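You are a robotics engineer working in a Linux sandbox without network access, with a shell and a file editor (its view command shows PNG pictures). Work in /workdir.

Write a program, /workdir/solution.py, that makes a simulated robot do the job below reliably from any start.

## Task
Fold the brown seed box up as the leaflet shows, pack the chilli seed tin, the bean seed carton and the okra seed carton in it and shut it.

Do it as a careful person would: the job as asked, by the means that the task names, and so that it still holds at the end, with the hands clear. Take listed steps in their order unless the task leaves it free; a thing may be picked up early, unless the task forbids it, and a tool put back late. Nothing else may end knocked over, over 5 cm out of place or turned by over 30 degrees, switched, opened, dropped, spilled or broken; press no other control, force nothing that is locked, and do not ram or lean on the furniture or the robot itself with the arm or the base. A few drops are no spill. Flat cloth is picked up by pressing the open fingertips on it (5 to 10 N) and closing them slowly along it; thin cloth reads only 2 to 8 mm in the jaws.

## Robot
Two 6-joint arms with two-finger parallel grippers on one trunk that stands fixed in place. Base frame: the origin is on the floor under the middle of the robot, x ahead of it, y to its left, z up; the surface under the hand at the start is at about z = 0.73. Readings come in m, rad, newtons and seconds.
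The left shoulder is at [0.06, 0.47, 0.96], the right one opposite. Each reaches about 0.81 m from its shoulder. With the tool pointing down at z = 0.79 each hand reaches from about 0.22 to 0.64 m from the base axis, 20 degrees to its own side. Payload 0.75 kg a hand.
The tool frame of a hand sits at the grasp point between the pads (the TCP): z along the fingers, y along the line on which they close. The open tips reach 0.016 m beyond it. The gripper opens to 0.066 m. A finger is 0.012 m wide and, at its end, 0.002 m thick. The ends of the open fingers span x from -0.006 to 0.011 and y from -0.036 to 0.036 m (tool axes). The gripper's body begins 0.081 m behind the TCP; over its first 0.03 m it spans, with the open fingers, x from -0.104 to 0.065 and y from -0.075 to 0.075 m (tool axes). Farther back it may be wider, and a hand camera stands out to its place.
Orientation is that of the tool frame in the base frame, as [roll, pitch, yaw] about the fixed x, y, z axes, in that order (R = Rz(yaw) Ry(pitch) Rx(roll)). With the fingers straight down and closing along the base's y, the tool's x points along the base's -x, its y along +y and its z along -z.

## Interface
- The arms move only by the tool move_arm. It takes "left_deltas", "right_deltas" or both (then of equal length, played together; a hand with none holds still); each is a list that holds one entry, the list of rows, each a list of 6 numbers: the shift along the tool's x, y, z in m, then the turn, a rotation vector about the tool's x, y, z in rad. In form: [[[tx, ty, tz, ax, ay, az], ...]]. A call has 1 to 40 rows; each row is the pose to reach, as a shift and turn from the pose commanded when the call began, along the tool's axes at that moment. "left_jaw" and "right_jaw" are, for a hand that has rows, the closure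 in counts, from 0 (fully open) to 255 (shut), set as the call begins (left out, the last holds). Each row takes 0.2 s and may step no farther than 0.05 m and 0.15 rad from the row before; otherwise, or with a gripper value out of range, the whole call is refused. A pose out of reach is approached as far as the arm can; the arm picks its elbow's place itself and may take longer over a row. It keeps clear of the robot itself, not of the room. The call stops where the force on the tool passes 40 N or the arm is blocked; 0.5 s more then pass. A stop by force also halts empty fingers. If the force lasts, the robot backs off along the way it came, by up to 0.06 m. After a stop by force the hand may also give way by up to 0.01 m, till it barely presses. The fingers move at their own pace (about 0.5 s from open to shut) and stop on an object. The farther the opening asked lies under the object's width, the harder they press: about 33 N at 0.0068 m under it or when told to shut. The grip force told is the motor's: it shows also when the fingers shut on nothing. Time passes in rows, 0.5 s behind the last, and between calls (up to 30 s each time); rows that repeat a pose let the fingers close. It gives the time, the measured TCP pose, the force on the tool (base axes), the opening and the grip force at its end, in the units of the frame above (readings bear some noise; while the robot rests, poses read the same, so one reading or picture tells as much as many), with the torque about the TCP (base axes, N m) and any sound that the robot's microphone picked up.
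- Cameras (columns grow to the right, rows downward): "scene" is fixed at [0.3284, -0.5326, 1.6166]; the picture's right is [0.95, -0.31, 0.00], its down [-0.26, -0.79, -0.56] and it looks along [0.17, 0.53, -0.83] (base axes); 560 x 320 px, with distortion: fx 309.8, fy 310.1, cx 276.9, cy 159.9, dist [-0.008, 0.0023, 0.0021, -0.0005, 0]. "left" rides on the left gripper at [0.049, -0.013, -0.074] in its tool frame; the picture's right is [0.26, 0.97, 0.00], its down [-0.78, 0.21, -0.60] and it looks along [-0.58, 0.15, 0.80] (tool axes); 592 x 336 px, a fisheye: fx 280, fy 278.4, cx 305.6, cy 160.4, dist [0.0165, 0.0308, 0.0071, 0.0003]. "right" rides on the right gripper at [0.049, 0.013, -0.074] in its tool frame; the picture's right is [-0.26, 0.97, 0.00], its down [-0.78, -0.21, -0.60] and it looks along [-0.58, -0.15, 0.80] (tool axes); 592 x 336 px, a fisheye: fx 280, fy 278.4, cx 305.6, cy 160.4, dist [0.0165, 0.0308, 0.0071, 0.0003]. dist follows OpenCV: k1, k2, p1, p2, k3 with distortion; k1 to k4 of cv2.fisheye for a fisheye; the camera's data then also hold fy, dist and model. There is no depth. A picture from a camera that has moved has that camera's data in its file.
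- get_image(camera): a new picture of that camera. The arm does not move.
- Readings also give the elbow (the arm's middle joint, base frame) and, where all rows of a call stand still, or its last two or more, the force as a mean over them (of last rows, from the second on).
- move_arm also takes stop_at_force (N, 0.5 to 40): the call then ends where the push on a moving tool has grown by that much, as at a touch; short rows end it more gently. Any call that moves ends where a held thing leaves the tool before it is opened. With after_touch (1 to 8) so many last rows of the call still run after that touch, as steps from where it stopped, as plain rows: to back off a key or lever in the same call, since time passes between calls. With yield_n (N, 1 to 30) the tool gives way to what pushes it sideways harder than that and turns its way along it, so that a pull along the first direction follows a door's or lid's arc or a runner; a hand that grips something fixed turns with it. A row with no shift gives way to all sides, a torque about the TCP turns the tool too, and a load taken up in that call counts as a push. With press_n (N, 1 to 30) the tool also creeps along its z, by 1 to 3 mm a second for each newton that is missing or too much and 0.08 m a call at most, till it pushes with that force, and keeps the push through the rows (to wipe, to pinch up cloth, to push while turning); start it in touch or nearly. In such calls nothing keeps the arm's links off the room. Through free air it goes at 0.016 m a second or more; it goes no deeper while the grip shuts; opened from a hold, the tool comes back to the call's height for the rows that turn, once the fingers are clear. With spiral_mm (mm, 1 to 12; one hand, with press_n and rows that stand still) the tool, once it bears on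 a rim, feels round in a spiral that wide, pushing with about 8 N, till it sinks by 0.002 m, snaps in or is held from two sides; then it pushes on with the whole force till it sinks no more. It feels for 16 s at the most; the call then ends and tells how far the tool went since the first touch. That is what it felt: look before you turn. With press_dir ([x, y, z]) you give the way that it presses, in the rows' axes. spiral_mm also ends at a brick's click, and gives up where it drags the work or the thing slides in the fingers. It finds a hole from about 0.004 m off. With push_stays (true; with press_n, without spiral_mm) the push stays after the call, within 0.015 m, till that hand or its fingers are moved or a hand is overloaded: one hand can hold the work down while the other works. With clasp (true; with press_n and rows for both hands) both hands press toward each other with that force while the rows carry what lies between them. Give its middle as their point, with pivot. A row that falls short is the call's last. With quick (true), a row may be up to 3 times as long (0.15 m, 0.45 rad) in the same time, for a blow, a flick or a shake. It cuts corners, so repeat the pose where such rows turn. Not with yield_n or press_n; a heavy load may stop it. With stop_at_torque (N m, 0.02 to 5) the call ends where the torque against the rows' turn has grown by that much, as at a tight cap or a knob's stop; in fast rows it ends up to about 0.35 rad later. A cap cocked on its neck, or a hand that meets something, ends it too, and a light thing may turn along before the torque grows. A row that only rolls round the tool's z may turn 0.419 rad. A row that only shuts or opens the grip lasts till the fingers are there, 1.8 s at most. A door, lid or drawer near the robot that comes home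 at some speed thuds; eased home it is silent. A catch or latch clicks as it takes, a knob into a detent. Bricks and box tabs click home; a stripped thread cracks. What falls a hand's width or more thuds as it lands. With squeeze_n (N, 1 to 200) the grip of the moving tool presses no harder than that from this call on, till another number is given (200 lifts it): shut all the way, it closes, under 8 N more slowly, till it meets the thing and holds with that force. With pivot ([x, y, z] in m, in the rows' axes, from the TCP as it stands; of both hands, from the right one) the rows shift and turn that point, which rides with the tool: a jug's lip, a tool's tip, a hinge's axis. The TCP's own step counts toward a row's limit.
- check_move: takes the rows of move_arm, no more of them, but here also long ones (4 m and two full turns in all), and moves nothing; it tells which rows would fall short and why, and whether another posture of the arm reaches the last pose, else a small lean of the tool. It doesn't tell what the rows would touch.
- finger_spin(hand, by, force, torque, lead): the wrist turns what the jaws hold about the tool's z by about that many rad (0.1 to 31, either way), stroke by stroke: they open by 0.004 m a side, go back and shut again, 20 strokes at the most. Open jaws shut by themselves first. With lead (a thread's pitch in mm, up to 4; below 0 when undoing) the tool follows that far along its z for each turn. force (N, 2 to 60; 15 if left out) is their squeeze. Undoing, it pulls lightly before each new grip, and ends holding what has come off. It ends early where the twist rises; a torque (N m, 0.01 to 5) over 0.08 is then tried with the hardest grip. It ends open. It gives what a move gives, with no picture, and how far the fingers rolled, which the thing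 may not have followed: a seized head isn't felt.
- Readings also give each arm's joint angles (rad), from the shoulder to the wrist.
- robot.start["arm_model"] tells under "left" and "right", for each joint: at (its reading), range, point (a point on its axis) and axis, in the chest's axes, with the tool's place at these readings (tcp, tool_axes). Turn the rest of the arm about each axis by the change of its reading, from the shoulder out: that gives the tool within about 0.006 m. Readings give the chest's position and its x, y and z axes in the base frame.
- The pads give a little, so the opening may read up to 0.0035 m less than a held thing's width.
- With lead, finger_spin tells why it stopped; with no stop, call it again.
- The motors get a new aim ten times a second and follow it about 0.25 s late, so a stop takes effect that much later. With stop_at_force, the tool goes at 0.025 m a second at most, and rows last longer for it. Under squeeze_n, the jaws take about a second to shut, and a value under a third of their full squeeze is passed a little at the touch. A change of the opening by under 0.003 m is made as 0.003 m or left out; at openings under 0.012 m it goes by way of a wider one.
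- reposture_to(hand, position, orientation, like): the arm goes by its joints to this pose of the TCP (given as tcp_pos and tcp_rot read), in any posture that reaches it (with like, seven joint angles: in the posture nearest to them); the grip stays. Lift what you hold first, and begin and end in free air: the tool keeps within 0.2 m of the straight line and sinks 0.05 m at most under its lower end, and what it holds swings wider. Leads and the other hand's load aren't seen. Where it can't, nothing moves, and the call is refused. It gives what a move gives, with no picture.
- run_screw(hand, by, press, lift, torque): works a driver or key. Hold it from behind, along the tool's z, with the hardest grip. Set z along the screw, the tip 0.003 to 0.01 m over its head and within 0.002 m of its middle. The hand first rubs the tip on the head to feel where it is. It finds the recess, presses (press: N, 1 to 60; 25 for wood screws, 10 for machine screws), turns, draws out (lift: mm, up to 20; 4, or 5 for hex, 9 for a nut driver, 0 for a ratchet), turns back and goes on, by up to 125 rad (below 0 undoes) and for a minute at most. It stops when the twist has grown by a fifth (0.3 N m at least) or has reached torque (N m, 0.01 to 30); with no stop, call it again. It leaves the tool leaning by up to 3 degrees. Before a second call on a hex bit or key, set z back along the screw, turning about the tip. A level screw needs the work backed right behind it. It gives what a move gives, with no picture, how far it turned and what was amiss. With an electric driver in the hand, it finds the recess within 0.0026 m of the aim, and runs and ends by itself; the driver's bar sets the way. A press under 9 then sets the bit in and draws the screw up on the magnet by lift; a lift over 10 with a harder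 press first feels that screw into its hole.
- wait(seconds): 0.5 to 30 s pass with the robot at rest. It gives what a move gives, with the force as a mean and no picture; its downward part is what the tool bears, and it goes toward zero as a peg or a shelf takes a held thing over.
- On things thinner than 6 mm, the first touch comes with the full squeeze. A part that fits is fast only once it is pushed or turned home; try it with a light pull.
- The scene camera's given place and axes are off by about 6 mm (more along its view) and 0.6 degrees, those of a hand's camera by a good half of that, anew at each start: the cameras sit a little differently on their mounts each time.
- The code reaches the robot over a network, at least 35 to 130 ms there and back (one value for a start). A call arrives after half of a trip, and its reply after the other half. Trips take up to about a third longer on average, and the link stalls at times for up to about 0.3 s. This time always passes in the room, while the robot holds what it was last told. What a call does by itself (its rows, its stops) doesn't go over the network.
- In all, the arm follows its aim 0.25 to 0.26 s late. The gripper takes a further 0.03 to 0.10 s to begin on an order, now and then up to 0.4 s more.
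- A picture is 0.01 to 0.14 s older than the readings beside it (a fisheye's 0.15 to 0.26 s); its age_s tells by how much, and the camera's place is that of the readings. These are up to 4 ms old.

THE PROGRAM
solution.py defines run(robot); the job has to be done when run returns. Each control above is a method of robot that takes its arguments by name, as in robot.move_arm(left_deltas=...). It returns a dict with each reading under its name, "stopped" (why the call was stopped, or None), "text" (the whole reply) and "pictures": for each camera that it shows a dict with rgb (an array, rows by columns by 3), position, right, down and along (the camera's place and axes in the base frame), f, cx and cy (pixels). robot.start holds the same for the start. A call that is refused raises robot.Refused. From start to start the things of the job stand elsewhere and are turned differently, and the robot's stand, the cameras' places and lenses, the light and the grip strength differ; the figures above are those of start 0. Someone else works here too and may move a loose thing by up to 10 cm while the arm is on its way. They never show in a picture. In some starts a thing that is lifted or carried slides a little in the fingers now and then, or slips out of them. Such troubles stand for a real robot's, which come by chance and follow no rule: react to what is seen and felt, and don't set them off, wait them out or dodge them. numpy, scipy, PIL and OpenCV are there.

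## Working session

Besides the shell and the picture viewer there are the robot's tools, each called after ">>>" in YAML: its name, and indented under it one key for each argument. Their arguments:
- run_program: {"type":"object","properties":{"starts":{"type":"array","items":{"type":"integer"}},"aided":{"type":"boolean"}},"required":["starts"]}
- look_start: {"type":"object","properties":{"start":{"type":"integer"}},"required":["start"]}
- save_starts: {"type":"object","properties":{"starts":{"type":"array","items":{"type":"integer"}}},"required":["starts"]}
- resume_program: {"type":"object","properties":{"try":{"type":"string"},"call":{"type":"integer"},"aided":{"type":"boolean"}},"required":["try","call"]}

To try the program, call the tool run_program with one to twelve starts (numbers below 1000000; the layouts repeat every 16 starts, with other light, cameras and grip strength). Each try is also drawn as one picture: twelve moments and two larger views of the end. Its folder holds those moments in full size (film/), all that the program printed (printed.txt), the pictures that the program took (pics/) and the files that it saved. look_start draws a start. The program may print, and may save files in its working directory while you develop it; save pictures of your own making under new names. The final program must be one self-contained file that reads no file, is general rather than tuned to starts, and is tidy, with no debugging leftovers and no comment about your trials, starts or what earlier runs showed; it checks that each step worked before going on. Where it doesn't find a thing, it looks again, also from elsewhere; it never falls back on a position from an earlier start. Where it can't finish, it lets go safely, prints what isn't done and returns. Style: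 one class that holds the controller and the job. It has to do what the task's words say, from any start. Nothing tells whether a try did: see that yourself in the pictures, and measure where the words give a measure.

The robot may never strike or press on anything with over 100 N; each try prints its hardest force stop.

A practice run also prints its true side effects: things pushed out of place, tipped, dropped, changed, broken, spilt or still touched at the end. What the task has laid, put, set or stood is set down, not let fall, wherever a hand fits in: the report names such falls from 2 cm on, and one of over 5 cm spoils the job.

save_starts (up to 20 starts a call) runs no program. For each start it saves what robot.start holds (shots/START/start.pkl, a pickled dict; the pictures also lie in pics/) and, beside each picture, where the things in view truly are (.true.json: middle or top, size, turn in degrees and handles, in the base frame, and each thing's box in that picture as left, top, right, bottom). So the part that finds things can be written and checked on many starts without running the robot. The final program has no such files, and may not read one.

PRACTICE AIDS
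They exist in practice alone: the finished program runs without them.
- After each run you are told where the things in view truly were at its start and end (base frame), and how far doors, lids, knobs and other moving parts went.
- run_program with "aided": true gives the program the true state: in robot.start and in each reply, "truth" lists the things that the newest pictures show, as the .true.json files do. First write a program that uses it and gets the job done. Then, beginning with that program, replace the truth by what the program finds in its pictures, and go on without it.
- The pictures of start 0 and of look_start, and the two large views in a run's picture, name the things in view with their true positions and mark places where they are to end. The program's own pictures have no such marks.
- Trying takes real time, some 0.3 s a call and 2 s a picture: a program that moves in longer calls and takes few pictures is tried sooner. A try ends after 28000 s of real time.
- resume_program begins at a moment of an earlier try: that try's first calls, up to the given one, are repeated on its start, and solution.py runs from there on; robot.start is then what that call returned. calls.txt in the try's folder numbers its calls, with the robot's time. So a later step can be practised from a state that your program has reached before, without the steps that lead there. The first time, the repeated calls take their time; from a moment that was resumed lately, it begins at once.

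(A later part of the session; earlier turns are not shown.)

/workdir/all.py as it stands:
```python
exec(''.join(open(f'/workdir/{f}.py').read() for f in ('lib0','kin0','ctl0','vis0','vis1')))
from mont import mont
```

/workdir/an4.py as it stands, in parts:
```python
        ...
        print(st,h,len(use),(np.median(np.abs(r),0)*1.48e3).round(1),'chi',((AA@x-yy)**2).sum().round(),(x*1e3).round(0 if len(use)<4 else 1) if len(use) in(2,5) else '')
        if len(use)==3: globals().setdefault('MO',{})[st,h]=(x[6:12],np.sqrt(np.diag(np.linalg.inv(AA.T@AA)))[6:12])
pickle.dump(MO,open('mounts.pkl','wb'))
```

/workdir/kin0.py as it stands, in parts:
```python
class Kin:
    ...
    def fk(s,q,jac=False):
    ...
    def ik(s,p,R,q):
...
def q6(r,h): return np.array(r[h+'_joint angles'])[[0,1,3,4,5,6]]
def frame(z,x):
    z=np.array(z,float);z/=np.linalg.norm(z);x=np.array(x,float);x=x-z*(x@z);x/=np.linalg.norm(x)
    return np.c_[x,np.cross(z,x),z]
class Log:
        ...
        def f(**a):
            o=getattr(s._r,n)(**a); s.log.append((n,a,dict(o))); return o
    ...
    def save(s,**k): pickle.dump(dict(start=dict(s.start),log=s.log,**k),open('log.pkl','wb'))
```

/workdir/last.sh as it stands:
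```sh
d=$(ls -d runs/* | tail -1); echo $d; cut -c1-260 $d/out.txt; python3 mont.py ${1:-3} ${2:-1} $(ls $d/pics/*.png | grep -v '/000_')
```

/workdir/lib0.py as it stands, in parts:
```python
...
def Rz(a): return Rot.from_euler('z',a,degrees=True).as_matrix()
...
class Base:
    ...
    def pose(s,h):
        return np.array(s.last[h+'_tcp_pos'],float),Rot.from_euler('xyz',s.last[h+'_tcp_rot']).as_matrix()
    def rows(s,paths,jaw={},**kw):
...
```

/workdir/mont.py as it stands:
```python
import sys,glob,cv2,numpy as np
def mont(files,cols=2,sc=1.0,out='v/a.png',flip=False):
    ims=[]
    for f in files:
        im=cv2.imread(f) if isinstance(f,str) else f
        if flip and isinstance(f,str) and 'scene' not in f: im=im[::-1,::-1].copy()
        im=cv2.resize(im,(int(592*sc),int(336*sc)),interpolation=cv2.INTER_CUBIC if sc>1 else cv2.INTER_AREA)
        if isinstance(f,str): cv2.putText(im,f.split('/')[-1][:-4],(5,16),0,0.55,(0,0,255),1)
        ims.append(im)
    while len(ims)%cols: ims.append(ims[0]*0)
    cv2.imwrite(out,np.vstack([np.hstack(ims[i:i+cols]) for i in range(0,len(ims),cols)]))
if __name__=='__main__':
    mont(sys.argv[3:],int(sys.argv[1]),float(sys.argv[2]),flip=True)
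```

```bash
cd /workdir; sed -i "s/\[st,h\]=(x\[6:12\]/[st,h]=(x[6:12]/; s/np.linalg.inv(AA.T@AA)))\[6:12\])/np.linalg.inv(AA.T@AA)))[6:12],x)/" an4.py; python3 an4.py >/dev/null; python3 - <<'E'
import pickle
M=pickle.load(open('mounts.pkl','rb'))
open('cal0.py','w').write('CAL='+repr({k:[round(float(a),5) for a in v[2]] for k,v in M.items()})+'\n')
E
cat > ctl1.py <<'E'
TIP=np.array([0.0027,0,0.0165])
def sd(a): return np.sin(np.radians(a))
def cd(a): return np.cos(np.radians(a))
def rv(v): return Rot.from_rotvec(v).as_matrix()
def lg(R): return Rot.from_matrix(R).as_rotvec()
class Ctl(Base):
    PLAY=np.array([2.6,20.5,7,3.3,3.1,3.3])*1e-3
    KP=np.array([150,265,227,78,37,10.])
    def __init__(s,robot,st=14):
        Base.__init__(s,robot)
        s.K={h:Kin(ARMS[h]) for h in s.cmd}
        s.cal={h:np.array(CAL[st,h]) for h in s.cmd}
        s.q={h:s.qm(h) for h in s.cmd}; s.dir={h:np.zeros(6) for h in s.cmd}
        s.aim={h:s.tip(h)+(np.zeros(3),) for h in s.cmd}; s.cnt={h:0 for h in s.cmd}; s.n0=0
    def keep(s,name):
        print('KEEP',name,s.n0+len(s.r.log))
        pickle.dump({k:v for k,v in s.__dict__.items() if k not in('r','K','last')}|dict(n0=s.n0+len(s.r.log)),open(f'keep_{name}.pkl','wb'))
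    def qm(s,h): return s.K[h].ik(*s.pose(h),q6(s.last,h))[0]
    def ftrue(s,h,q):
        c=s.cal[h];K=s.K[h];p,R=K.fk(q+c[:6]);Q=rv(c[15:]);return K.pt[1]+c[12:15]+Q@(p+R@TIP-K.pt[1]),Q@R
    def itrue(s,h,p,R,q):
        c=s.cal[h];K=s.K[h];Q=rv(c[15:]).T;q,ok=K.ik(K.pt[1]+Q@(p-R@TIP-K.pt[1]-c[12:15]),Q@R,q+c[:6]);return q-c[:6],ok
    def tip(s,h): return s.ftrue(h,s.qm(h))
    def comp(s,h,p,R,F):
        K=s.K[h]; q,ok=s.itrue(h,p,R,s.q[h])
        if not ok: raise RuntimeError(f'reach {h} {p} {q}')
        if abs(q[4])<0.2: print('near singular',h,p,q)
        s.dir[h]=np.clip(s.dir[h]+(q-s.q[h])/0.002,-1,1); s.q[h]=q
        t,_,J,P=K.fk(q,True)
        M=[(1,(P[1]+P[2])/2,0.8),(2,(P[2]+P[4])/2,0.74),(5,(P[4]+t)/2,0.75)]
        g=np.array([sum(m*np.cross(c-P[j],[0,0,-9.81])@J[3:,j] for k,c,m in M if k>=j) for j in range(6)])
        return K.fk(q+s.dir[h]*s.PLAY-g*[0,3.4e-3,2.2e-3,0,0,0]+J[:3].T@F/s.KP)
    def play(s,paths,jaw={},free=(),**kw):
        n=len(next(iter(paths.values())))
        P={h:[s.comp(h,*x) for x in v] for h,v in paths.items()}
        for i in range(0,n,40):
            s.rows({h:v[i:i+40] for h,v in P.items()},{h:np.clip(round(255*(1-w/66)),0,255) for h,w in jaw.items()},**kw)
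            x=[l for l in s.last['text'].split('\n') if not l.startswith(('left_','right_','chest','time','truth','stops so far'))and 'allow' not in l]
            if x: print('NOTE',[l[:200] for l in x])
        for h,v in paths.items():
            s.aim[h]=v[-1]
            if free is True or h in free:
                s.cnt[h]+=1; K=s.K[h]; g=max(0.3,1/s.cnt[h]); a,A=K.fk(s.q[h]); m,M=s.pose(h)
                s.cmd[h]=(s.cmd[h][0]+g*(m-a),rv(g*lg(M@A.T))@s.cmd[h][1])
    def full(s,t,prev):
        t=t if isinstance(t,tuple) else (t,)
        F=t[2] if len(t)>2 else 0
        return np.array(t[0],float),prev[1] if len(t)<2 or t[1] is None else t[1],np.array([0,0,-F]) if np.isscalar(F) else np.array(F)
    def mv(s,step=0.025,ang=0.09,jaw={},n=1,hold=0,free=(),kw={},**T):
        T={h:t if isinstance(t,list) else [t] for h,t in T.items()}; P={h:[] for h in T}; cur=dict(s.aim)
        for k in range(max(map(len,T.values()))):
            nx={h:s.full(t[k],cur[h]) if k<len(t) else cur[h] for h,t in T.items()}
            m=max([n]+[int(np.ceil(max(np.linalg.norm(nx[h][0]-cur[h][0])/step,np.linalg.norm(lg(cur[h][1].T@nx[h][1]))/ang))) for h in T])
            for h in T:
                (p0,R0,F0),(p,R,F)=cur[h],nx[h]; v=lg(R0.T@R)
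                P[h]+=[(p0+(p-p0)*t,R0@rv(v*t),F0+(F-F0)*t) for t in np.arange(1,m+1)/m]; cur[h]=nx[h]
        s.play({h:v+v[-1:]*hold for h,v in P.items()},jaw,free,**kw)
    def mvq(s,jaw={},hold=1,**T):
        n=1; Q={}
        for h,t in T.items():
            best=None
            for r in (-2,0,2):
                q,ok=s.itrue(h,t[0],t[1],np.array([.8,.5,1.3,0,1.2,r]))
                if ok and q[4]>0 and (best is None or abs(q[5]-s.q[h][5])<abs(best[5]-s.q[h][5])): best=q
            if best is None: raise RuntimeError(f'reach {h} {t[0]} {q}')
            q=Q[h]=best
            while True:
                P=[s.K[h].fk(s.q[h]+(q-s.q[h])*t) for t in np.arange(n+1)/n]
                if all(np.linalg.norm(a[0]-c[0])<0.028 and Rot.from_matrix(a[1].T@c[1]).magnitude()<0.1 for a,c in zip(P,P[1:])): break
                n+=1+n//5
        s.play({h:[s.ftrue(h,s.q[h]+(q-s.q[h])*t)+(np.zeros(3),) for t in list(np.arange(1,n+1)/n)+[1]*hold] for h,q in Q.items()},jaw,True)
    def tr(s): return {t['name'].replace('brown seed box','').strip():t for t in s.last.get('truth',[])}
    def st(s,tag,*hs):
        T=s.tr(); o=f'{tag} #{s.n0+len(s.r.log)}'; f=lambda v,d=0:','.join(f'{x:.{d}f}' for x in v)
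        for h in hs:
            p=s.tip(h)[0]; o+=f" | {h[0]} {f((p-s.B[0])@s.B[1]*1e3,1)} e {f((p-s.aim[h][0])@s.B[1]*1e3)} F {f(np.array(s.last[h+'_contact_force'])@s.B[1])} w{s.last[h+'_gripper_width']*1e3:.1f}"
        if '' in T: o+=f" | box {f((np.array(T['']['centre'])-s.B[0])@s.B[1]*1e3)} y{T['']['yaw']:.0f} t{T['']['tilt']:.0f}"
        o+=' '+' '.join(f"{''.join(w[0] for w in n.split())}={t['now']:.0f}" for n,t in sorted(T.items()) if abs(t.get('now',0))>0.6)
        print(o)
    def boxtruth(s):
        t=s.tr()['']; s.B=(np.array([*t['centre'][:2],0.73]),Rz(t['yaw']))
    def W(s,x,y,z): return s.B[0]+s.B[1]@np.array([x,y,z])*1e-3
    def O(s,z,x): return s.B[1]@frame(z,x)
    def pic(s,*cs):
        for c in cs: r=s.r.get_image(camera=c)
        if 'truth' in r: s.last=dict(s.last,truth=r['truth'])
def run(robot):
    robot=Log(robot); b=Ctl(robot)
    if 'KEPT' in globals(): b.__dict__.update(pickle.loads(KEPT))
    import sys,traceback
    o=sys.stdout; sys.stdout=open('out.txt','w')
    try: exp(b)
    except Exception: traceback.print_exc(file=sys.stdout,limit=-2)
    finally: sys.stdout.close(); sys.stdout=o; robot.save()
E
python3 -c "
import pickle
print('ARMS='+repr(pickle.load(open('shots/14/start.pkl','rb'))['arm_model']))" >> cal0.py
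cat > mk.sh <<'E'
cat lib0.py kin0.py cal0.py ctl1.py $1 > solution.py
if [ -n "$2" ]; then python3 -c "print('KEPT='+repr(open('$2','rb').read()))" >> solution.py; fi
E
cat > e4.py <<'E'
def exp(b):
    b.boxtruth()
    OL=b.O([sd(15),0,-cd(15)],[0,-1,0]); OR=b.O([-sd(35),0,-cd(35)],[0,-1,0])
    b.mvq(left=(b.W(-10,0,90),OL),right=(b.W(170,0,90),OR),jaw=dict(left=40,right=0))
    b.mv(left=b.W(10,0,50),right=b.W(160,0,50),free=True,hold=1)
    b.mv(left=b.W(10,0,20),right=b.W(148,0,20),free=True,hold=1); b.st('above','left','right')
    b.mv(left=[b.W(10,0,3),(b.W(10,0,3),None,8)],right=[b.W(148,0,1),(b.W(148,0,1),None,3)],n=2); b.st('down','left','right')
    b.pic('scene')
    for x in (142,137,132):
        b.mv(right=(b.W(x,0,1),None,2)); b.st('in','left','right')
    b.pic('right')
    for a in (5,10,20,30,45,60,75,90,105,120):
        b.mv(right=b.W(91.5+41*cd(a)+4*sd(a),0,41*sd(a)+1),n=2); b.st(f'arc{a}','right')
        if a in (30,90): b.pic('right')
    b.mv(right=b.W(130,0,70)); b.st('off','right'); b.pic('right')
    for i in range(2):
        b.last=b.r.wait(seconds=5); b.st('wait')
    b.pic('left')
E
sh mk.sh e4.py
```

```text
(no output)
```

>>> run_program:
  starts: [14]
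  aided: true

```text
start 14: the program ran to its end; ended at 32 s after 26 calls; force stops 0; side effects: seed box is still touched; picture: runs/008_start14/film.png
truly, at the start (base frame, m): brown seed box middle [0.358, -0.017, 0.731], turned -88.0 degrees; chilli seed tin middle [0.395, 0.308, 0.74], turned -80.0 degrees; brown seed box inside top [0.359, -0.017, 0.733], turned -88.0 degrees; bean seed carton middle [0.352, -0.334, 0.74], turned -68.0 degrees; okra seed carton middle [0.45, -0.311, 0.74], turned -93.0 degrees; brown seed box left front ear middle [0.257, 0.096, 0.731], turned to -0.0 degrees (shut 90.0, open 0.0); brown seed box front wall middle [0.262, -0.02, 0.731], turned to -0.0 degrees (shut 90.0, open 0.0); brown seed box left side middle [0.354, 0.099, 0.731], turned to 0.0 degrees (shut 90.0, open 0.0); brown seed box wall top middle [0.234, -0.021, 0.731], turned to -0.0 degrees (shut 90.0, open 0.0); brown seed box inner wall middle [0.208, -0.021, 0.731], turned to -0.0 degrees (shut 90.0, open 0.0); brown seed box left back ear middle [0.449, 0.101, 0.731], turned to 0.0 degrees (shut 90.0, open 0.0); brown seed box right side middle [0.361, -0.133, 0.731], turned to 0.0 degrees (shut 90.0, open 0.0); brown seed box back wall middle [0.453, -0.014, 0.731], turned to -0.0 degrees (shut 90.0, open 0.0); brown seed box right front ear middle [0.264, -0.135, 0.731], turned to -0.0 degrees (shut 90.0, open 0.0); brown seed box right back ear middle [0.456, -0.13, 0.731], turned to 0.0 degrees (shut 90.0, open 0.0); brown seed box left lid wing middle [0.544, 0.093, 0.731], turned to 0.0 degrees (shut 90.0, open 0.0)
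truly, at the end (base frame, m): brown seed box middle [0.358, -0.018, 0.731], turned -88.0 degrees; brown seed box inside top [0.36, -0.018, 0.733], turned -88.0 degrees; bean seed carton middle [0.352, -0.334, 0.74], turned -68.0 degrees; okra seed carton middle [0.45, -0.311, 0.74], turned -93.0 degrees; brown seed box right side middle [0.362, -0.133, 0.732], turned to 0.5 degrees (shut 90.0, open 0.0); brown seed box back wall middle [0.454, -0.015, 0.731], turned to 0.0 degrees (shut 90.0, open 0.0); brown seed box front wall middle [0.262, -0.021, 0.732], turned to 0.0 degrees (shut 90.0, open 0.0); brown seed box left side middle [0.355, 0.098, 0.732], turned to 0.0 degrees (shut 90.0, open 0.0); brown seed box wall top middle [0.235, -0.021, 0.732], turned to -0.0 degrees (shut 90.0, open 0.0); brown seed box right front ear middle [0.264, -0.136, 0.732], turned to 0.0 degrees (shut 90.0, open 0.0); brown seed box inner wall middle [0.208, -0.022, 0.732], turned to -0.0 degrees (shut 90.0, open 0.0); brown seed box left back ear middle [0.45, 0.101, 0.732], turned to 0.0 degrees (shut 90.0, open 0.0); brown seed box left front ear middle [0.257, 0.095, 0.732], turned to 0.0 degrees (shut 90.0, open 0.0); brown seed box lid middle [0.544, -0.012, 0.731], turned to -0.0 degrees (shut 90.0, open 0.0); brown seed box right lid wing middle [0.55, -0.117, 0.732], turned to 0.0 degrees (shut 90.0, open 0.0); brown seed box left lid wing middle [0.544, 0.093, 0.732], turned to 0.0 degrees (shut 90.0, open 0.0)
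truly, parts that move: brown seed box left front ear turns from 90 (shut) to 0 (open) degrees: -0 at the start, -0 to -0 on the way, 0 at the end; brown seed box front wall turns from 90 (shut) to 0 (open) degrees: -0 at the start, -0 to -0 on the way, 0 at the end; brown seed box left side turns from 90 (shut) to 0 (open) degrees: 0 at the start, 0 to 0 on the way, 0 at the end; brown seed box wall top turns from 90 (shut) to 0 (open) degrees: -0 at the start, -0 to -0 on the way, -0 at the end; brown seed box inner wall turns from 90 (shut) to 0 (open) degrees: -0 at the start, -0 to -0 on the way, -0 at the end; brown seed box left back ear turns from 90 (shut) to 0 (open) degrees: 0 at the start, 0 to 0 on the way, 0 at the end; brown seed box right side turns from 90 (shut) to 0 (open) degrees: 0 at the start, 0 to 1.5 on the way, 0.5 at the end; brown seed box back wall turns from 90 (shut) to 0 (open) degrees: -0 at the start, -0 to -0 on the way, 0 at the end
```

```bash
cd /workdir; sh last.sh 3 0.8
```

```text
runs/008_start14
above #3 | l 10.4,-0.1,20.5 e 0,-0,0 F 2,2,5 w39.9 | r 148.3,-0.2,20.4 e 0,-0,0 F 7,-6,6 w0.0 | box 0,0,1 y-88 t0 
down #4 | l 11.5,0.9,7.7 e 2,1,5 F -3,-1,16 w39.5 | r 148.6,-0.0,-0.1 e 1,-0,-1 F 6,-9,8 w0.0 | box 1,-0,1 y-88 t0 
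in #6 | l 11.5,1.0,7.7 e 2,1,5 F -3,-1,18 w39.5 | r 145.7,0.7,-0.2 e 4,1,-1 F 8,-7,7 w0.0 | box 1,-0,1 y-88 t0 
in #7 | l 11.5,1.0,7.7 e 2,1,5 F -3,-1,17 w39.7 | r 141.1,1.3,-0.1 e 4,1,-1 F 10,-9,9 w0.0 | box 1,-0,1 y-88 t0 
in #8 | l 11.5,1.0,7.7 e 2,1,5 F -5,-1,16 w39.7 | r 140.8,4.3,-0.6 e 9,4,-2 F 17,-8,12 w0.0 | box 1,-0,1 y-88 t0 
arc5 #10 | r 140.5,4.7,2.3 e 8,5,-2 F 4,9,-10 w0.0 | box 1,-0,1 y-88 t0 rs=2
arc10 #11 | r 133.3,0.6,9.1 e 1,1,1 F -5,6,-10 w0.0 | box 1,-0,1 y-88 t0 
arc20 #12 | r 132.0,-0.0,15.5 e 1,-0,1 F -3,6,-9 w0.0 | box 1,-0,1 y-88 t0 
arc30 #13 | r 130.9,-0.5,22.5 e 2,-0,1 F 2,-2,-7 w0.0 | box 1,-0,1 y-88 t0 
arc45 #15 | r 123.7,1.8,31.4 e 0,2,1 F 1,-1,-7 w0.0 | box 1,-0,1 y-88 t0 
arc60 #16 | r 116.2,1.6,38.0 e 1,2,2 F 3,-2,-8 w0.0 | box 1,-0,1 y-88 t0 
arc75 #17 | r 107.1,1.5,42.1 e 1,2,1 F 1,-2,-7 w0.0 | box 1,-0,1 y-88 t0 
arc90 #18 | r 96.4,1.2,41.6 e 1,1,-0 F 7,-7,6 w0.0 | box 1,-0,1 y-88 t0 
arc105 #20 | r 85.9,0.9,41.1 e 1,1,0 F 8,-7,5 w0.0 | box 1,-0,1 y-88 t0 
arc120 #21 | r 75.7,0.6,37.2 e 1,1,1 F 6,-7,5 w0.0 | box 1,-0,1 y-88 t0 
off #22 | r 130.6,1.4,71.3 e 1,1,1 F -5,6,-9 w0.0 | box 1,-0,1 y-88 t0 
wait #24 | box 1,-0,1 y-88 t0 
wait #25 | box 1,-0,1 y-88 t0 
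```

View /workdir/v/a.png

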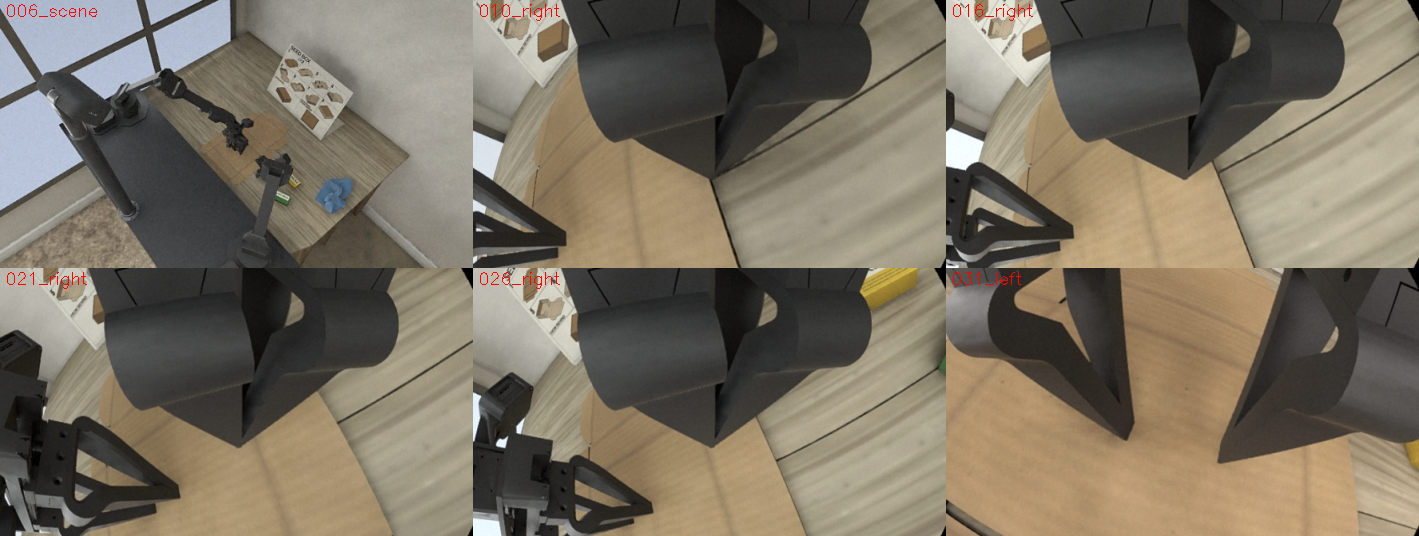

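```bash
cd /workdir; cat > e4.py <<'E'
def exp(b):
    b.boxtruth()
    OL=b.O([sd(15),0,-cd(15)],[0,-1,0]); OR=b.O([-sd(35),0,-cd(35)],[0,-1,0])
    b.mvq(left=(b.W(-10,0,90),OL),right=(b.W(170,0,90),OR),jaw=dict(left=0,right=30))
    b.mv(left=b.W(-10,0,20),right=b.W(160,0,50),free=True,hold=1)
    b.mv(left=[b.W(-10,0,3),(b.W(-10,0,3),None,10)],n=2)
    for tilt,push in ((20,8),(35,4),(35,8),(35,13),(50,4),(60,8),(50,8)):
        OR=b.O([-sd(tilt),0,-cd(tilt)],[0,-1,0]); off=OR[:,1]*0.016*np.sign(OR[2,1])
        W=lambda x,y,z:b.W(x,y,z)+off
        b.mv(right=[(W(150,0,40),OR),W(146,0,15)],free=True,hold=1)
        b.mv(right=[W(146,0,1),(W(146,0,0),None,2),(W(140-push,0,0),None,2)],n=2); b.st(f'{tilt} {push} in','right')
        for a in (5,10,20):
            r=48-push; b.mv(right=W(91.5+r*cd(a),0,r*sd(a)),n=2); b.st(f'  arc{a}','right')
        if b.tr()['right side']['now']>10: break
    for a in (45,60,90):
        b.mv(right=W(91.5+r*cd(a)+3*sd(a),0,r*sd(a)+1),n=2); b.st(f'arc{a}','right')
        b.mv(right=W(160,0,25)); b.st('off','right'); b.pic('right')
        b.mv(right=[W(145,0,3),W(131,0,3),W(127,0,20)],n=2)
    for i in range(2):
        b.last=b.r.wait(seconds=5); b.st('wait')
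E
sh mk.sh e4.py
```

```text
(no output)
```

>>> run_program:
  starts: [14]
  aided: true

```text
start 14: the program ran to its end; ended at 36 s after 22 calls; force stops 0; side effects: seed box is still touched; picture: runs/009_start14/film.png
truly, at the start (base frame, m): brown seed box middle [0.358, -0.017, 0.731], turned -88.0 degrees; chilli seed tin middle [0.395, 0.308, 0.74], turned -80.0 degrees; brown seed box inside top [0.359, -0.017, 0.733], turned -88.0 degrees; bean seed carton middle [0.352, -0.334, 0.74], turned -68.0 degrees; okra seed carton middle [0.45, -0.311, 0.74], turned -93.0 degrees; brown seed box left front ear middle [0.257, 0.096, 0.731], turned to -0.0 degrees (shut 90.0, open 0.0); brown seed box front wall middle [0.262, -0.02, 0.731], turned to -0.0 degrees (shut 90.0, open 0.0); brown seed box left side middle [0.354, 0.099, 0.731], turned to 0.0 degrees (shut 90.0, open 0.0); brown seed box wall top middle [0.234, -0.021, 0.731], turned to -0.0 degrees (shut 90.0, open 0.0); brown seed box inner wall middle [0.208, -0.021, 0.731], turned to -0.0 degrees (shut 90.0, open 0.0); brown seed box left back ear middle [0.449, 0.101, 0.731], turned to 0.0 degrees (shut 90.0, open 0.0); brown seed box right side middle [0.361, -0.133, 0.731], turned to 0.0 degrees (shut 90.0, open 0.0); brown seed box back wall middle [0.453, -0.014, 0.731], turned to -0.0 degrees (shut 90.0, open 0.0); brown seed box right front ear middle [0.264, -0.135, 0.731], turned to -0.0 degrees (shut 90.0, open 0.0); brown seed box right back ear middle [0.456, -0.13, 0.731], turned to 0.0 degrees (shut 90.0, open 0.0); brown seed box left lid wing middle [0.544, 0.093, 0.731], turned to 0.0 degrees (shut 90.0, open 0.0)
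truly, at the end (base frame, m): brown seed box middle [0.357, -0.016, 0.731], turned -88.0 degrees; chilli seed tin middle [0.395, 0.308, 0.74], turned -80.0 degrees; brown seed box inside top [0.359, -0.016, 0.733], turned -88.0 degrees; bean seed carton middle [0.352, -0.334, 0.74], turned -68.0 degrees; okra seed carton middle [0.45, -0.311, 0.74], turned -93.0 degrees; brown seed box right side middle [0.361, -0.132, 0.732], turned to 0.0 degrees (shut 90.0, open 0.0); brown seed box back wall middle [0.453, -0.013, 0.731], turned to 0.0 degrees (shut 90.0, open 0.0); brown seed box right back ear middle [0.456, -0.129, 0.732], turned to 0.0 degrees (shut 90.0, open 0.0); brown seed box front wall middle [0.262, -0.02, 0.731], turned to -0.0 degrees (shut 90.0, open 0.0); brown seed box left side middle [0.354, 0.099, 0.732], turned to 0.0 degrees (shut 90.0, open 0.0); brown seed box right front ear middle [0.264, -0.135, 0.732], turned to 0.0 degrees (shut 90.0, open 0.0); brown seed box wall top middle [0.234, -0.02, 0.731], turned to -0.0 degrees (shut 90.0, open 0.0); brown seed box left back ear middle [0.449, 0.102, 0.732], turned to 0.0 degrees (shut 90.0, open 0.0); brown seed box left front ear middle [0.256, 0.096, 0.732], turned to -0.0 degrees (shut 90.0, open 0.0); brown seed box inner wall middle [0.207, -0.021, 0.731], turned to -0.0 degrees (shut 90.0, open 0.0); brown seed box lid middle [0.544, -0.011, 0.731], turned to -0.0 degrees (shut 90.0, open 0.0)
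truly, parts that move: brown seed box left front ear turns from 90 (shut) to 0 (open) degrees: -0 at the start, -0 to -0 on the way, -0 at the end; brown seed box front wall turns from 90 (shut) to 0 (open) degrees: -0 at the start, -0 to -0 on the way, -0 at the end; brown seed box left side turns from 90 (shut) to 0 (open) degrees: 0 at the start, 0 to 0 on the way, 0 at the end; brown seed box wall top turns from 90 (shut) to 0 (open) degrees: -0 at the start, -0 to -0 on the way, -0 at the end; brown seed box inner wall turns from 90 (shut) to 0 (open) degrees: -0 at the start, -0 to -0 on the way, -0 at the end; brown seed box left back ear turns from 90 (shut) to 0 (open) degrees: 0 at the start, 0 to 0 on the way, 0 at the end; brown seed box right side turns from 90 (shut) to 0 (open) degrees: 0 at the start, 0 to 10.6 on the way, 0 at the end; brown seed box back wall turns from 90 (shut) to 0 (open) degrees: -0 at the start, -0 to -0 on the way, 0 at the end
```

```bash
cd /workdir; sh last.sh 3 0.8
```

```text
runs/009_start14
20 8 in #5 | r 124.6,1.5,4.7 e 8,1,-1 F 19,-14,13 w31.1 | box 0,0,1 y-88 t0 
  arc5 #6 | r 124.1,1.3,4.9 e 8,1,-4 F 8,-1,-8 w31.3 | box 0,0,1 y-88 t0 
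  arc10 #7 | r 123.7,1.5,7.8 e 8,1,-5 F 9,1,-10 w31.5 | box 0,0,1 y-88 t0 rs=4
  arc20 #8 | r 123.3,1.4,13.8 e 9,1,-5 F 9,1,-10 w31.1 | box 0,0,1 y-88 t0 rs=11
arc45 #9 | r 108.1,1.5,35.4 e 1,2,1 F 2,-2,-8 w30.0 | box 0,0,1 y-88 t0 
off #10 | r 144.5,0.3,31.9 e -1,0,1 F -7,10,-6 w30.0 | box 0,0,1 y-88 t0 
arc60 #13 | r 100.2,1.1,42.5 e 1,1,1 F 2,-2,-8 w30.0 | box 0,0,1 y-88 t0 
off #14 | r 144.4,0.7,32.7 e -1,1,2 F -8,10,-7 w30.0 | box 0,0,1 y-88 t0 
arc90 #17 | r 80.5,0.2,47.5 e 1,0,1 F 7,-7,-1 w30.0 | box 0,0,1 y-88 t0 
off #18 | r 145.4,1.1,32.8 e 0,1,2 F -8,10,-7 w30.0 | box 0,0,1 y-88 t0 
wait #21 | box 0,0,1 y-88 t0 
wait #22 | box -1,-1,1 y-88 t0 
```

```bash
cd /workdir; cat > e4.py <<'E'
def exp(b):
    b.boxtruth()
    OL=b.O([sd(15),0,-cd(15)],[0,-1,0]); OR=b.O([-sd(35),0,-cd(35)],[0,-1,0])
    b.mvq(left=(b.W(-10,0,90),OL),right=(b.W(170,0,90),OR),jaw=dict(left=0,right=50))
    b.mv(left=b.W(-10,0,20),right=b.W(160,0,50),free=True,hold=1)
    b.mv(left=[b.W(-10,0,3),(b.W(-10,0,3),None,10)],n=2)
    def W(x,z,tilt,F=0):
        OR=b.O([-sd(tilt),0,-cd(tilt)],[0,-1,0]); return b.W(x,0,z)+OR[:,1]*0.026*np.sign(OR[2,1]),OR,F
    def s():
        p,R=b.tip('right'); p=(p-R[:,1]*0.026*np.sign(R[2,1])-b.B[0])@b.B[1]*1e3
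        print(f"({p[0]:.1f},{p[2]:.1f}) {b.tr()['right side']['now']:.0f}",end=' | ')
    for tilt,t2,push,F in ((35,35,8,2),(50,50,8,2),(58,58,8,6),(45,45,12,10),(10,50,6,4),(20,55,6,4),(20,20,12,2)):
        print(); print(tilt,t2,push,F,end=': ')
        b.mv(right=[W(155,45,tilt),W(146,15,tilt)],free=True,hold=1)
        b.mv(right=[W(146,1,tilt),W(146,0,tilt,F),W(140-push,0,tilt,F)],n=2); s()
        for a in (7,14,14,21,28,35,45):
            if a==14 and tilt!=t2 and b.aim['right'][0][2]>W(0,8,tilt)[0][2]: tilt=t2
            r=48-push; b.mv(right=W(91.5+r*cd(a),r*sd(a),tilt),n=2); s()
        b.mv(right=W(160,35,tilt)); s(); b.st('')
E
sh mk.sh e4.py
```

```text
(no output)
```

>>> run_program:
  starts: [14]
  aided: true

```text
start 14: the program ran to its end; ended at 91 s after 73 calls; force stops 2, the hardest at 51 N; side effects: none; picture: runs/010_start14/film.png
truly, at the start (base frame, m): brown seed box middle [0.358, -0.017, 0.731], turned -88.0 degrees; chilli seed tin middle [0.395, 0.308, 0.74], turned -80.0 degrees; brown seed box inside top [0.359, -0.017, 0.733], turned -88.0 degrees; bean seed carton middle [0.352, -0.334, 0.74], turned -68.0 degrees; okra seed carton middle [0.45, -0.311, 0.74], turned -93.0 degrees; brown seed box left front ear middle [0.257, 0.096, 0.731], turned to -0.0 degrees (shut 90.0, open 0.0); brown seed box front wall middle [0.262, -0.02, 0.731], turned to -0.0 degrees (shut 90.0, open 0.0); brown seed box left side middle [0.354, 0.099, 0.731], turned to 0.0 degrees (shut 90.0, open 0.0); brown seed box wall top middle [0.234, -0.021, 0.731], turned to -0.0 degrees (shut 90.0, open 0.0); brown seed box inner wall middle [0.208, -0.021, 0.731], turned to -0.0 degrees (shut 90.0, open 0.0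); brown seed box left back ear middle [0.449, 0.101, 0.731], turned to 0.0 degrees (shut 90.0, open 0.0); brown seed box right side middle [0.361, -0.133, 0.731], turned to 0.0 degrees (shut 90.0, open 0.0); brown seed box back wall middle [0.453, -0.014, 0.731], turned to -0.0 degrees (shut 90.0, open 0.0); brown seed box right front ear middle [0.264, -0.135, 0.731], turned to -0.0 degrees (shut 90.0, open 0.0); brown seed box right back ear middle [0.456, -0.13, 0.731], turned to 0.0 degrees (shut 90.0, open 0.0); brown seed box left lid wing middle [0.544, 0.093, 0.731], turned to 0.0 degrees (shut 90.0, open 0.0)
truly, at the end (base frame, m): brown seed box middle [0.361, -0.002, 0.732], turned -88.0 degrees; chilli seed tin middle [0.395, 0.308, 0.74], turned -80.0 degrees; brown seed box inside top [0.363, -0.002, 0.733], turned -88.0 degrees; bean seed carton middle [0.352, -0.334, 0.74], turned -68.0 degrees; okra seed carton middle [0.45, -0.311, 0.74], turned -93.0 degrees; brown seed box right side middle [0.364, -0.116, 0.739], turned to 17.3 degrees (shut 90.0, open 0.0); brown seed box front wall middle [0.265, -0.004, 0.732], turned to 0.0 degrees (shut 90.0, open 0.0); brown seed box back wall middle [0.457, 0.001, 0.732], turned to -0.0 degrees (shut 90.0, open 0.0); brown seed box left side middle [0.358, 0.114, 0.732], turned to 1.3 degrees (shut 90.0, open 0.0); brown seed box right front ear middle [0.267, -0.119, 0.739], turned to -0.1 degrees (shut 90.0, open 0.0); brown seed box right back ear middle [0.46, -0.113, 0.739], turned to -0.0 degrees (shut 90.0, open 0.0); brown seed box wall top middle [0.238, -0.005, 0.732], turned to -0.0 degrees (shut 90.0, open 0.0); brown seed box inner wall middle [0.211, -0.006, 0.732], turned to -0.0 degrees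 (shut 90.0, open 0.0); brown seed box left front ear middle [0.26, 0.111, 0.732], turned to 0.0 degrees (shut 90.0, open 0.0); brown seed box left back ear middle [0.453, 0.117, 0.732], turned to 0.0 degrees (shut 90.0, open 0.0); brown seed box lid middle [0.547, 0.004, 0.732], turned to 0.0 degrees (shut 90.0, open 0.0)
truly, parts that move: brown seed box left front ear turns from 90 (shut) to 0 (open) degrees: -0 at the start, -0 to -0 on the way, 0 at the end; brown seed box front wall turns from 90 (shut) to 0 (open) degrees: -0 at the start, -0 to -0 on the way, 0 at the end; brown seed box left side turns from 90 (shut) to 0 (open) degrees: 0 at the start, 0 to 1.3 on the way, 1.3 at the end; brown seed box wall top turns from 90 (shut) to 0 (open) degrees: -0 at the start, -0 to -0 on the way, -0 at the end; brown seed box inner wall turns from 90 (shut) to 0 (open) degrees: -0 at the start, -0 to -0 on the way, -0 at the end; brown seed box left back ear turns from 90 (shut) to 0 (open) degrees: 0 at the start, 0 to 0 on the way, 0 at the end; brown seed box right side turns from 90 (shut) to 0 (open) degrees: 0 at the start, 0 to 40.3 on the way, 17.3 at the end; brown seed box back wall turns from 90 (shut) to 0 (open) degrees: -0 at the start, -0 to 0.4 on the way, -0 at the end
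```

```bash
cd /workdir; cat $(ls -d runs/* | tail -1)/out.txt
```

```text
35 35 8 2: (140.0,-0.4) -0 | (139.3,0.9) 1 | (139.0,4.8) 6 | (138.9,5.1) 6 | (130.2,15.6) 0 | (126.9,20.1) 0 | (125.2,24.4) 0 | (120.4,29.9) 0 | (158.3,37.8) 0 |  #13 | box 0,0,1 y-88 t0 

50 50 8 2: (140.7,-0.1) 0 | (139.2,3.8) 3 | (139.0,5.8) 5 | (139.0,6.1) 5 | (138.0,10.7) 11 | (137.1,14.0) 15 | (135.4,18.9) 21 | (131.6,25.9) 31 | (158.6,37.5) 9 |  #23 | box 0,0,1 y-88 t0 rs=9

58 58 8 6: STOP stopped in row 6 (right hand): the force on the tool passed its limit at 43 N (the readings are from after the stop); the commanded pose is now the measured one
NOTE ['stopped in row 6 (right hand): the force on the tool passed its limit at 43 N (the readings are from after the stop); the commanded pose is now the measured one']
(145.8,-0.0) 9 | (134.5,7.2) 15 | (133.6,10.9) 19 | (133.5,11.3) 19 | (132.4,14.9) 24 | (131.2,17.9) 27 | (129.0,22.2) 32 | (124.9,28.2) 40 | (159.9,41.4) 15 |  #33 | box 0,2,2 y-88 t0 ls=1 rs=15

45 45 12 10: STOP stopped in row 6 (right hand): the force on the tool passed its limit at 51 N (the readings are from after the stop); the commanded pose is now the measured one
NOTE ['stopped in row 6 (right hand): the force on the tool passed its limit at 51 N (the readings are from after the stop); the commanded pose is now the measured one']
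(147.2,-0.4) 15 | (129.2,7.2) 17 | (128.0,11.8) 22 | (127.8,12.2) 22 | (127.7,15.8) 26 | (126.4,19.6) 29 | (124.7,22.6) 33 | (121.8,27.1) 39 | (160.3,41.8) 16 |  #43 | box -4,2,2 y-87 t0 ls=1 rs=16

10 50 6 4: (136.9,-1.1) 16 | (132.7,8.3) 19 | (132.2,12.6) 24 | (132.3,13.1) 17 | (131.7,18.0) 17 | (129.4,22.4) 17 | (126.2,27.4) 17 | (120.8,33.6) 17 | (158.8,39.1) 17 |  #53 | box -8,3,2 y-87 t0 ls=1 rs=17

20 55 6 4: (136.7,-1.3) 17 | (132.2,8.4) 17 | (131.6,12.7) 17 | (132.2,11.4) 17 | (131.1,17.8) 17 | (129.7,22.7) 17 | (126.4,26.0) 17 | (120.9,33.0) 17 | (158.3,37.6) 17 |  #63 | box -12,3,2 y-88 t0 ls=1 rs=17

20 20 12 2: (129.7,0.3) 17 | (126.2,5.8) 17 | (125.5,11.7) 17 | (125.3,12.1) 17 | (125.3,16.2) 17 | (123.3,19.7) 17 | (120.3,23.6) 17 | (116.8,28.7) 17 | (157.5,37.0) 17 |  #73 | box -15,4,2 y-88 t0 ls=1 rs=17
```

```bash
cd /workdir; cat > e4.py <<'E'
def exp(b):
    b.boxtruth()
    OL=b.O([sd(30),0,-cd(30)],[0,-1,0]); OR=b.O([-sd(35),0,-cd(35)],[0,-1,0])
    b.mvq(left=(b.W(-10,0,90),OL),right=(b.W(170,0,90),OR),jaw=dict(left=0,right=25))
    b.mv(left=b.W(25,0,20),right=b.W(160,0,50),free=True,hold=1)
    b.mv(left=[b.W(25,0,4),(b.W(25,0,4),None,10)],n=2)
    w=[0.0135]
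    def W(x,z,tilt=50,F=0):
        OR=b.O([-sd(tilt),0,-cd(tilt)],[0,-1,0]); return b.W(x,0,z)+OR[:,1]*w[0]*np.sign(OR[2,1]),OR,F
    def s():
        p,R=b.tip('right'); p=(p-R[:,1]*w[0]*np.sign(R[2,1])-b.B[0])@b.B[1]*1e3
        print(f"({p[0]:.1f},{p[2]:.1f}) {b.tr()['right side']['now']:.0f}",end=' | ')
    for push in (8,10,12):
        b.mv(right=[W(155,45),W(144,15)],free=True,hold=1)
        b.mv(right=[W(144,3),W(144,0),W(140-push,0)],n=2); s()
        r=48-push; b.mv(right=[W(91.5+r*cd(a),r*sd(a)) for a in (5,10,15,20,27,35,45,55)]); s()
        b.mv(right=W(160,35)); s(); b.st('')
        if b.tr()['right side']['now']>7: break
    w[0]=0
    b.mv(right=[W(155,20),W(148,4)],jaw=dict(right=0),free=True)
    for A,T in ((70,0),(90,0),(90,10),(110,0),(130,0),(130,0),(150,0),(150,10),(170,0)):
        arc=[W(91.5+33*cd(a)+3*sd(a),1.5+33*sd(a)-3*cd(a)) for a in range(70,A+1,10)]
        b.mv(right=[W(135,5),W(120,12)]+arc,hold=1); b.st(f'{A}','left','right')
        if T: b.last=b.r.wait(seconds=T)
        if A==150: b.pic('right')
        b.mv(right=arc[::-1]+[W(120,15),W(148,5)],hold=1); s(); b.last=b.r.wait(seconds=5); b.st('  rest')
    for i in range(3):
        b.last=b.r.wait(seconds=20); b.st('  rest')
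    b.mv(left=b.W(0,0,60)); b.pic('left','right')
E
sh mk.sh e4.py
```

```text
(no output)
```

>>> run_program:
  starts: [14]
  aided: true

```text
start 14: the program ran to its end; ended at 194 s after 45 calls; force stops 1, the hardest at 40 N; side effects: none; picture: runs/011_start14/film.png
truly, at the start (base frame, m): brown seed box middle [0.358, -0.017, 0.731], turned -88.0 degrees; chilli seed tin middle [0.395, 0.308, 0.74], turned -80.0 degrees; brown seed box inside top [0.359, -0.017, 0.733], turned -88.0 degrees; bean seed carton middle [0.352, -0.334, 0.74], turned -68.0 degrees; okra seed carton middle [0.45, -0.311, 0.74], turned -93.0 degrees; brown seed box left front ear middle [0.257, 0.096, 0.731], turned to -0.0 degrees (shut 90.0, open 0.0); brown seed box front wall middle [0.262, -0.02, 0.731], turned to -0.0 degrees (shut 90.0, open 0.0); brown seed box left side middle [0.354, 0.099, 0.731], turned to 0.0 degrees (shut 90.0, open 0.0); brown seed box wall top middle [0.234, -0.021, 0.731], turned to -0.0 degrees (shut 90.0, open 0.0); brown seed box inner wall middle [0.208, -0.021, 0.731], turned to -0.0 degrees (shut 90.0, open 0.0); brown seed box left back ear middle [0.449, 0.101, 0.731], turned to 0.0 degrees (shut 90.0, open 0.0); brown seed box right side middle [0.361, -0.133, 0.731], turned to 0.0 degrees (shut 90.0, open 0.0); brown seed box back wall middle [0.453, -0.014, 0.731], turned to -0.0 degrees (shut 90.0, open 0.0); brown seed box right front ear middle [0.264, -0.135, 0.731], turned to -0.0 degrees (shut 90.0, open 0.0); brown seed box right back ear middle [0.456, -0.13, 0.731], turned to 0.0 degrees (shut 90.0, open 0.0); brown seed box left lid wing middle [0.544, 0.093, 0.731], turned to 0.0 degrees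 (shut 90.0, open 0.0)
truly, at the end (base frame, m): brown seed box middle [0.361, -0.012, 0.731], turned -88.0 degrees; chilli seed tin middle [0.395, 0.308, 0.74], turned -80.0 degrees; brown seed box inside top [0.363, -0.012, 0.733], turned -88.0 degrees; bean seed carton middle [0.348, -0.343, 0.74], turned -69.0 degrees; okra seed carton middle [0.45, -0.311, 0.74], turned -93.0 degrees; brown seed box right side middle [0.365, -0.105, 0.756], turned to 86.4 degrees (shut 90.0, open 0.0); brown seed box right front ear middle [0.268, -0.114, 0.755], turned to -11.3 degrees (shut 90.0, open 0.0); brown seed box right back ear middle [0.46, -0.106, 0.755], turned to -11.3 degrees (shut 90.0, open 0.0); brown seed box back wall middle [0.457, -0.008, 0.731], turned to 0.0 degrees (shut 90.0, open 0.0); brown seed box front wall middle [0.266, -0.016, 0.732], turned to 0.1 degrees (shut 90.0, open 0.0); brown seed box left side middle [0.357, 0.104, 0.732], turned to 0.3 degrees (shut 90.0, open 0.0); brown seed box wall top middle [0.238, -0.017, 0.732], turned to -0.0 degrees (shut 90.0, open 0.0); brown seed box left back ear middle [0.452, 0.107, 0.732], turned to 0.0 degrees (shut 90.0, open 0.0); brown seed box left front ear middle [0.259, 0.1, 0.732], turned to 0.0 degrees (shut 90.0, open 0.0); brown seed box inner wall middle [0.211, -0.018, 0.732], turned to -0.0 degrees (shut 90.0, open 0.0); brown seed box lid middle [0.547, -0.005, 0.732], turned to 0.0 degrees (shut 90.0, open 0.0)
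truly, parts that move: brown seed box left front ear turns from 90 (shut) to 0 (open) degrees: -0 at the start, -0 to -0 on the way, 0 at the end; brown seed box front wall turns from 90 (shut) to 0 (open) degrees: -0 at the start, -0 to 0.1 on the way, 0.1 at the end; brown seed box left side turns from 90 (shut) to 0 (open) degrees: 0 at the start, 0 to 0.3 on the way, 0.3 at the end; brown seed box wall top turns from 90 (shut) to 0 (open) degrees: -0 at the start, -0 to -0 on the way, -0 at the end; brown seed box inner wall turns from 90 (shut) to 0 (open) degrees: -0 at the start, -0 to -0 on the way, -0 at the end; brown seed box left back ear turns from 90 (shut) to 0 (open) degrees: 0 at the start, 0 to 0 on the way, 0 at the end; brown seed box right side turns from 90 (shut) to 0 (open) degrees: 0 at the start, 0 to 146.9 on the way, 86.4 at the end; brown seed box back wall turns from 90 (shut) to 0 (open) degrees: -0 at the start, -0 to 0.1 on the way, 0 at the end
```

```bash
cd /workdir; sh last.sh 2 0.8
```

```text
runs/011_start14
(139.6,0.1) 0 | (121.8,37.5) 49 | (160.1,37.2) 21 |  #7 | box 0,0,1 y-88 t0 rs=21
70 #9 | l 23.8,-0.0,2.3 e -1,-0,-2 F -7,-1,15 w0.0 | r 111.5,4.6,28.3 e 6,5,-3 F 7,1,-8 w0.0 | box -1,0,1 y-88 t0 rs=59
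(147.7,3.3) 27 |   rest #11 | box -1,1,1 y-88 t0 rs=27
90 #12 | l 24.1,0.2,2.2 e -1,0,-2 F -6,-1,16 w0.0 | r 100.6,0.4,28.1 e 6,0,-6 F 10,-3,0 w0.0 | box -1,1,1 y-88 t0 rs=74
(149.5,3.9) 36 |   rest #14 | box -1,1,1 y-88 t0 rs=36
90 #15 | l 24.3,0.2,2.2 e -1,0,-2 F -6,-2,16 w0.0 | r 98.9,-0.3,30.4 e 4,-0,-4 F 9,-7,-1 w0.0 | box -1,1,1 y-88 t0 rs=79
(148.4,2.5) 48 |   rest #18 | box -1,1,1 y-88 t0 rs=48
110 #19 | l 24.5,0.3,2.2 e -1,0,-2 F -4,-0,15 w0.0 | r 86.6,2.0,31.7 e 4,2,-2 F 9,-8,6 w0.0 | box 0,1,1 y-88 t0 rs=102
(148.8,3.3) 52 |   rest #21 | box 0,1,1 y-88 t0 rs=52
130 #22 | l 24.6,0.5,2.5 e -0,0,-1 F -5,-1,15 w0.0 | r 76.5,3.3,26.3 e 4,3,-2 F 11,-7,8 w0.0 | box 0,1,1 y-88 t0 rs=123
(149.2,3.1) 62 |   rest #24 | box 0,1,1 y-88 t0 rs=62
130 #25 | l 24.8,0.6,2.5 e -0,1,-1 F -3,-1,15 w0.0 | r 75.2,1.9,26.6 e 3,2,-2 F 10,-7,8 w0.0 | box 0,1,1 y-88 t0 rs=125
(147.3,2.2) 66 |   rest #27 | box 0,1,1 y-88 t0 rs=66
150 #28 | l 24.8,0.7,2.4 e -0,1,-2 F -3,-1,14 w0.0 | r 68.4,1.5,21.8 e 4,1,1 F 18,-11,15 w0.0 | box 0,1,1 y-88 t0 rbe=-10 rfe=-10 rs=140
(148.5,3.3) 74 |   rest #31 | box 0,1,1 y-88 t0 rbe=-1 rfe=-1 rs=74
150 #32 | l 24.8,0.7,2.4 e -0,1,-2 F -3,-0,14 w0.0 | r 68.2,1.0,21.9 e 4,1,1 F 16,-12,15 w0.0 | box 0,1,1 y-88 t0 rbe=-11 rfe=-11 rs=141
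(148.2,2.8) 86 |   rest #36 | box 0,1,1 y-88 t0 rbe=-9 rfe=-9 rs=86
STOP stopped in row 14 (right hand): the force on the tool passed its limit at 40 N (the readings are from after the stop); the commanded pose is now the measured one
NOTE ['stopped in row 14 (right hand): the force on the tool passed its limit at 40 N (the readings are from after the stop); the commanded pose is now the measured one']
170 #37 | l 23.8,2.3,2.8 e -1,2,-1 F -0,1,4 w0.0 | r 64.3,3.2,19.1 e 5,3,9 F 3,0,2 w0.0 | box -2,2,1 y-88 t0 rbe=-30 rfe=-30 rs=147
(146.7,12.1) 86 |   rest #39 | box -5,4,1 y-88 t0 rbe=-11 rfe=-11 rs=86
  rest #40 | box -5,4,2 y-88 t0 rbe=-11 rfe=-11 rs=86
  rest #41 | box -5,4,2 y-88 t0 rbe=-11 rfe=-11 rs=86
  rest #42 | box -5,4,2 y-88 t0 rbe=-11 rfe=-11 rs=86
```

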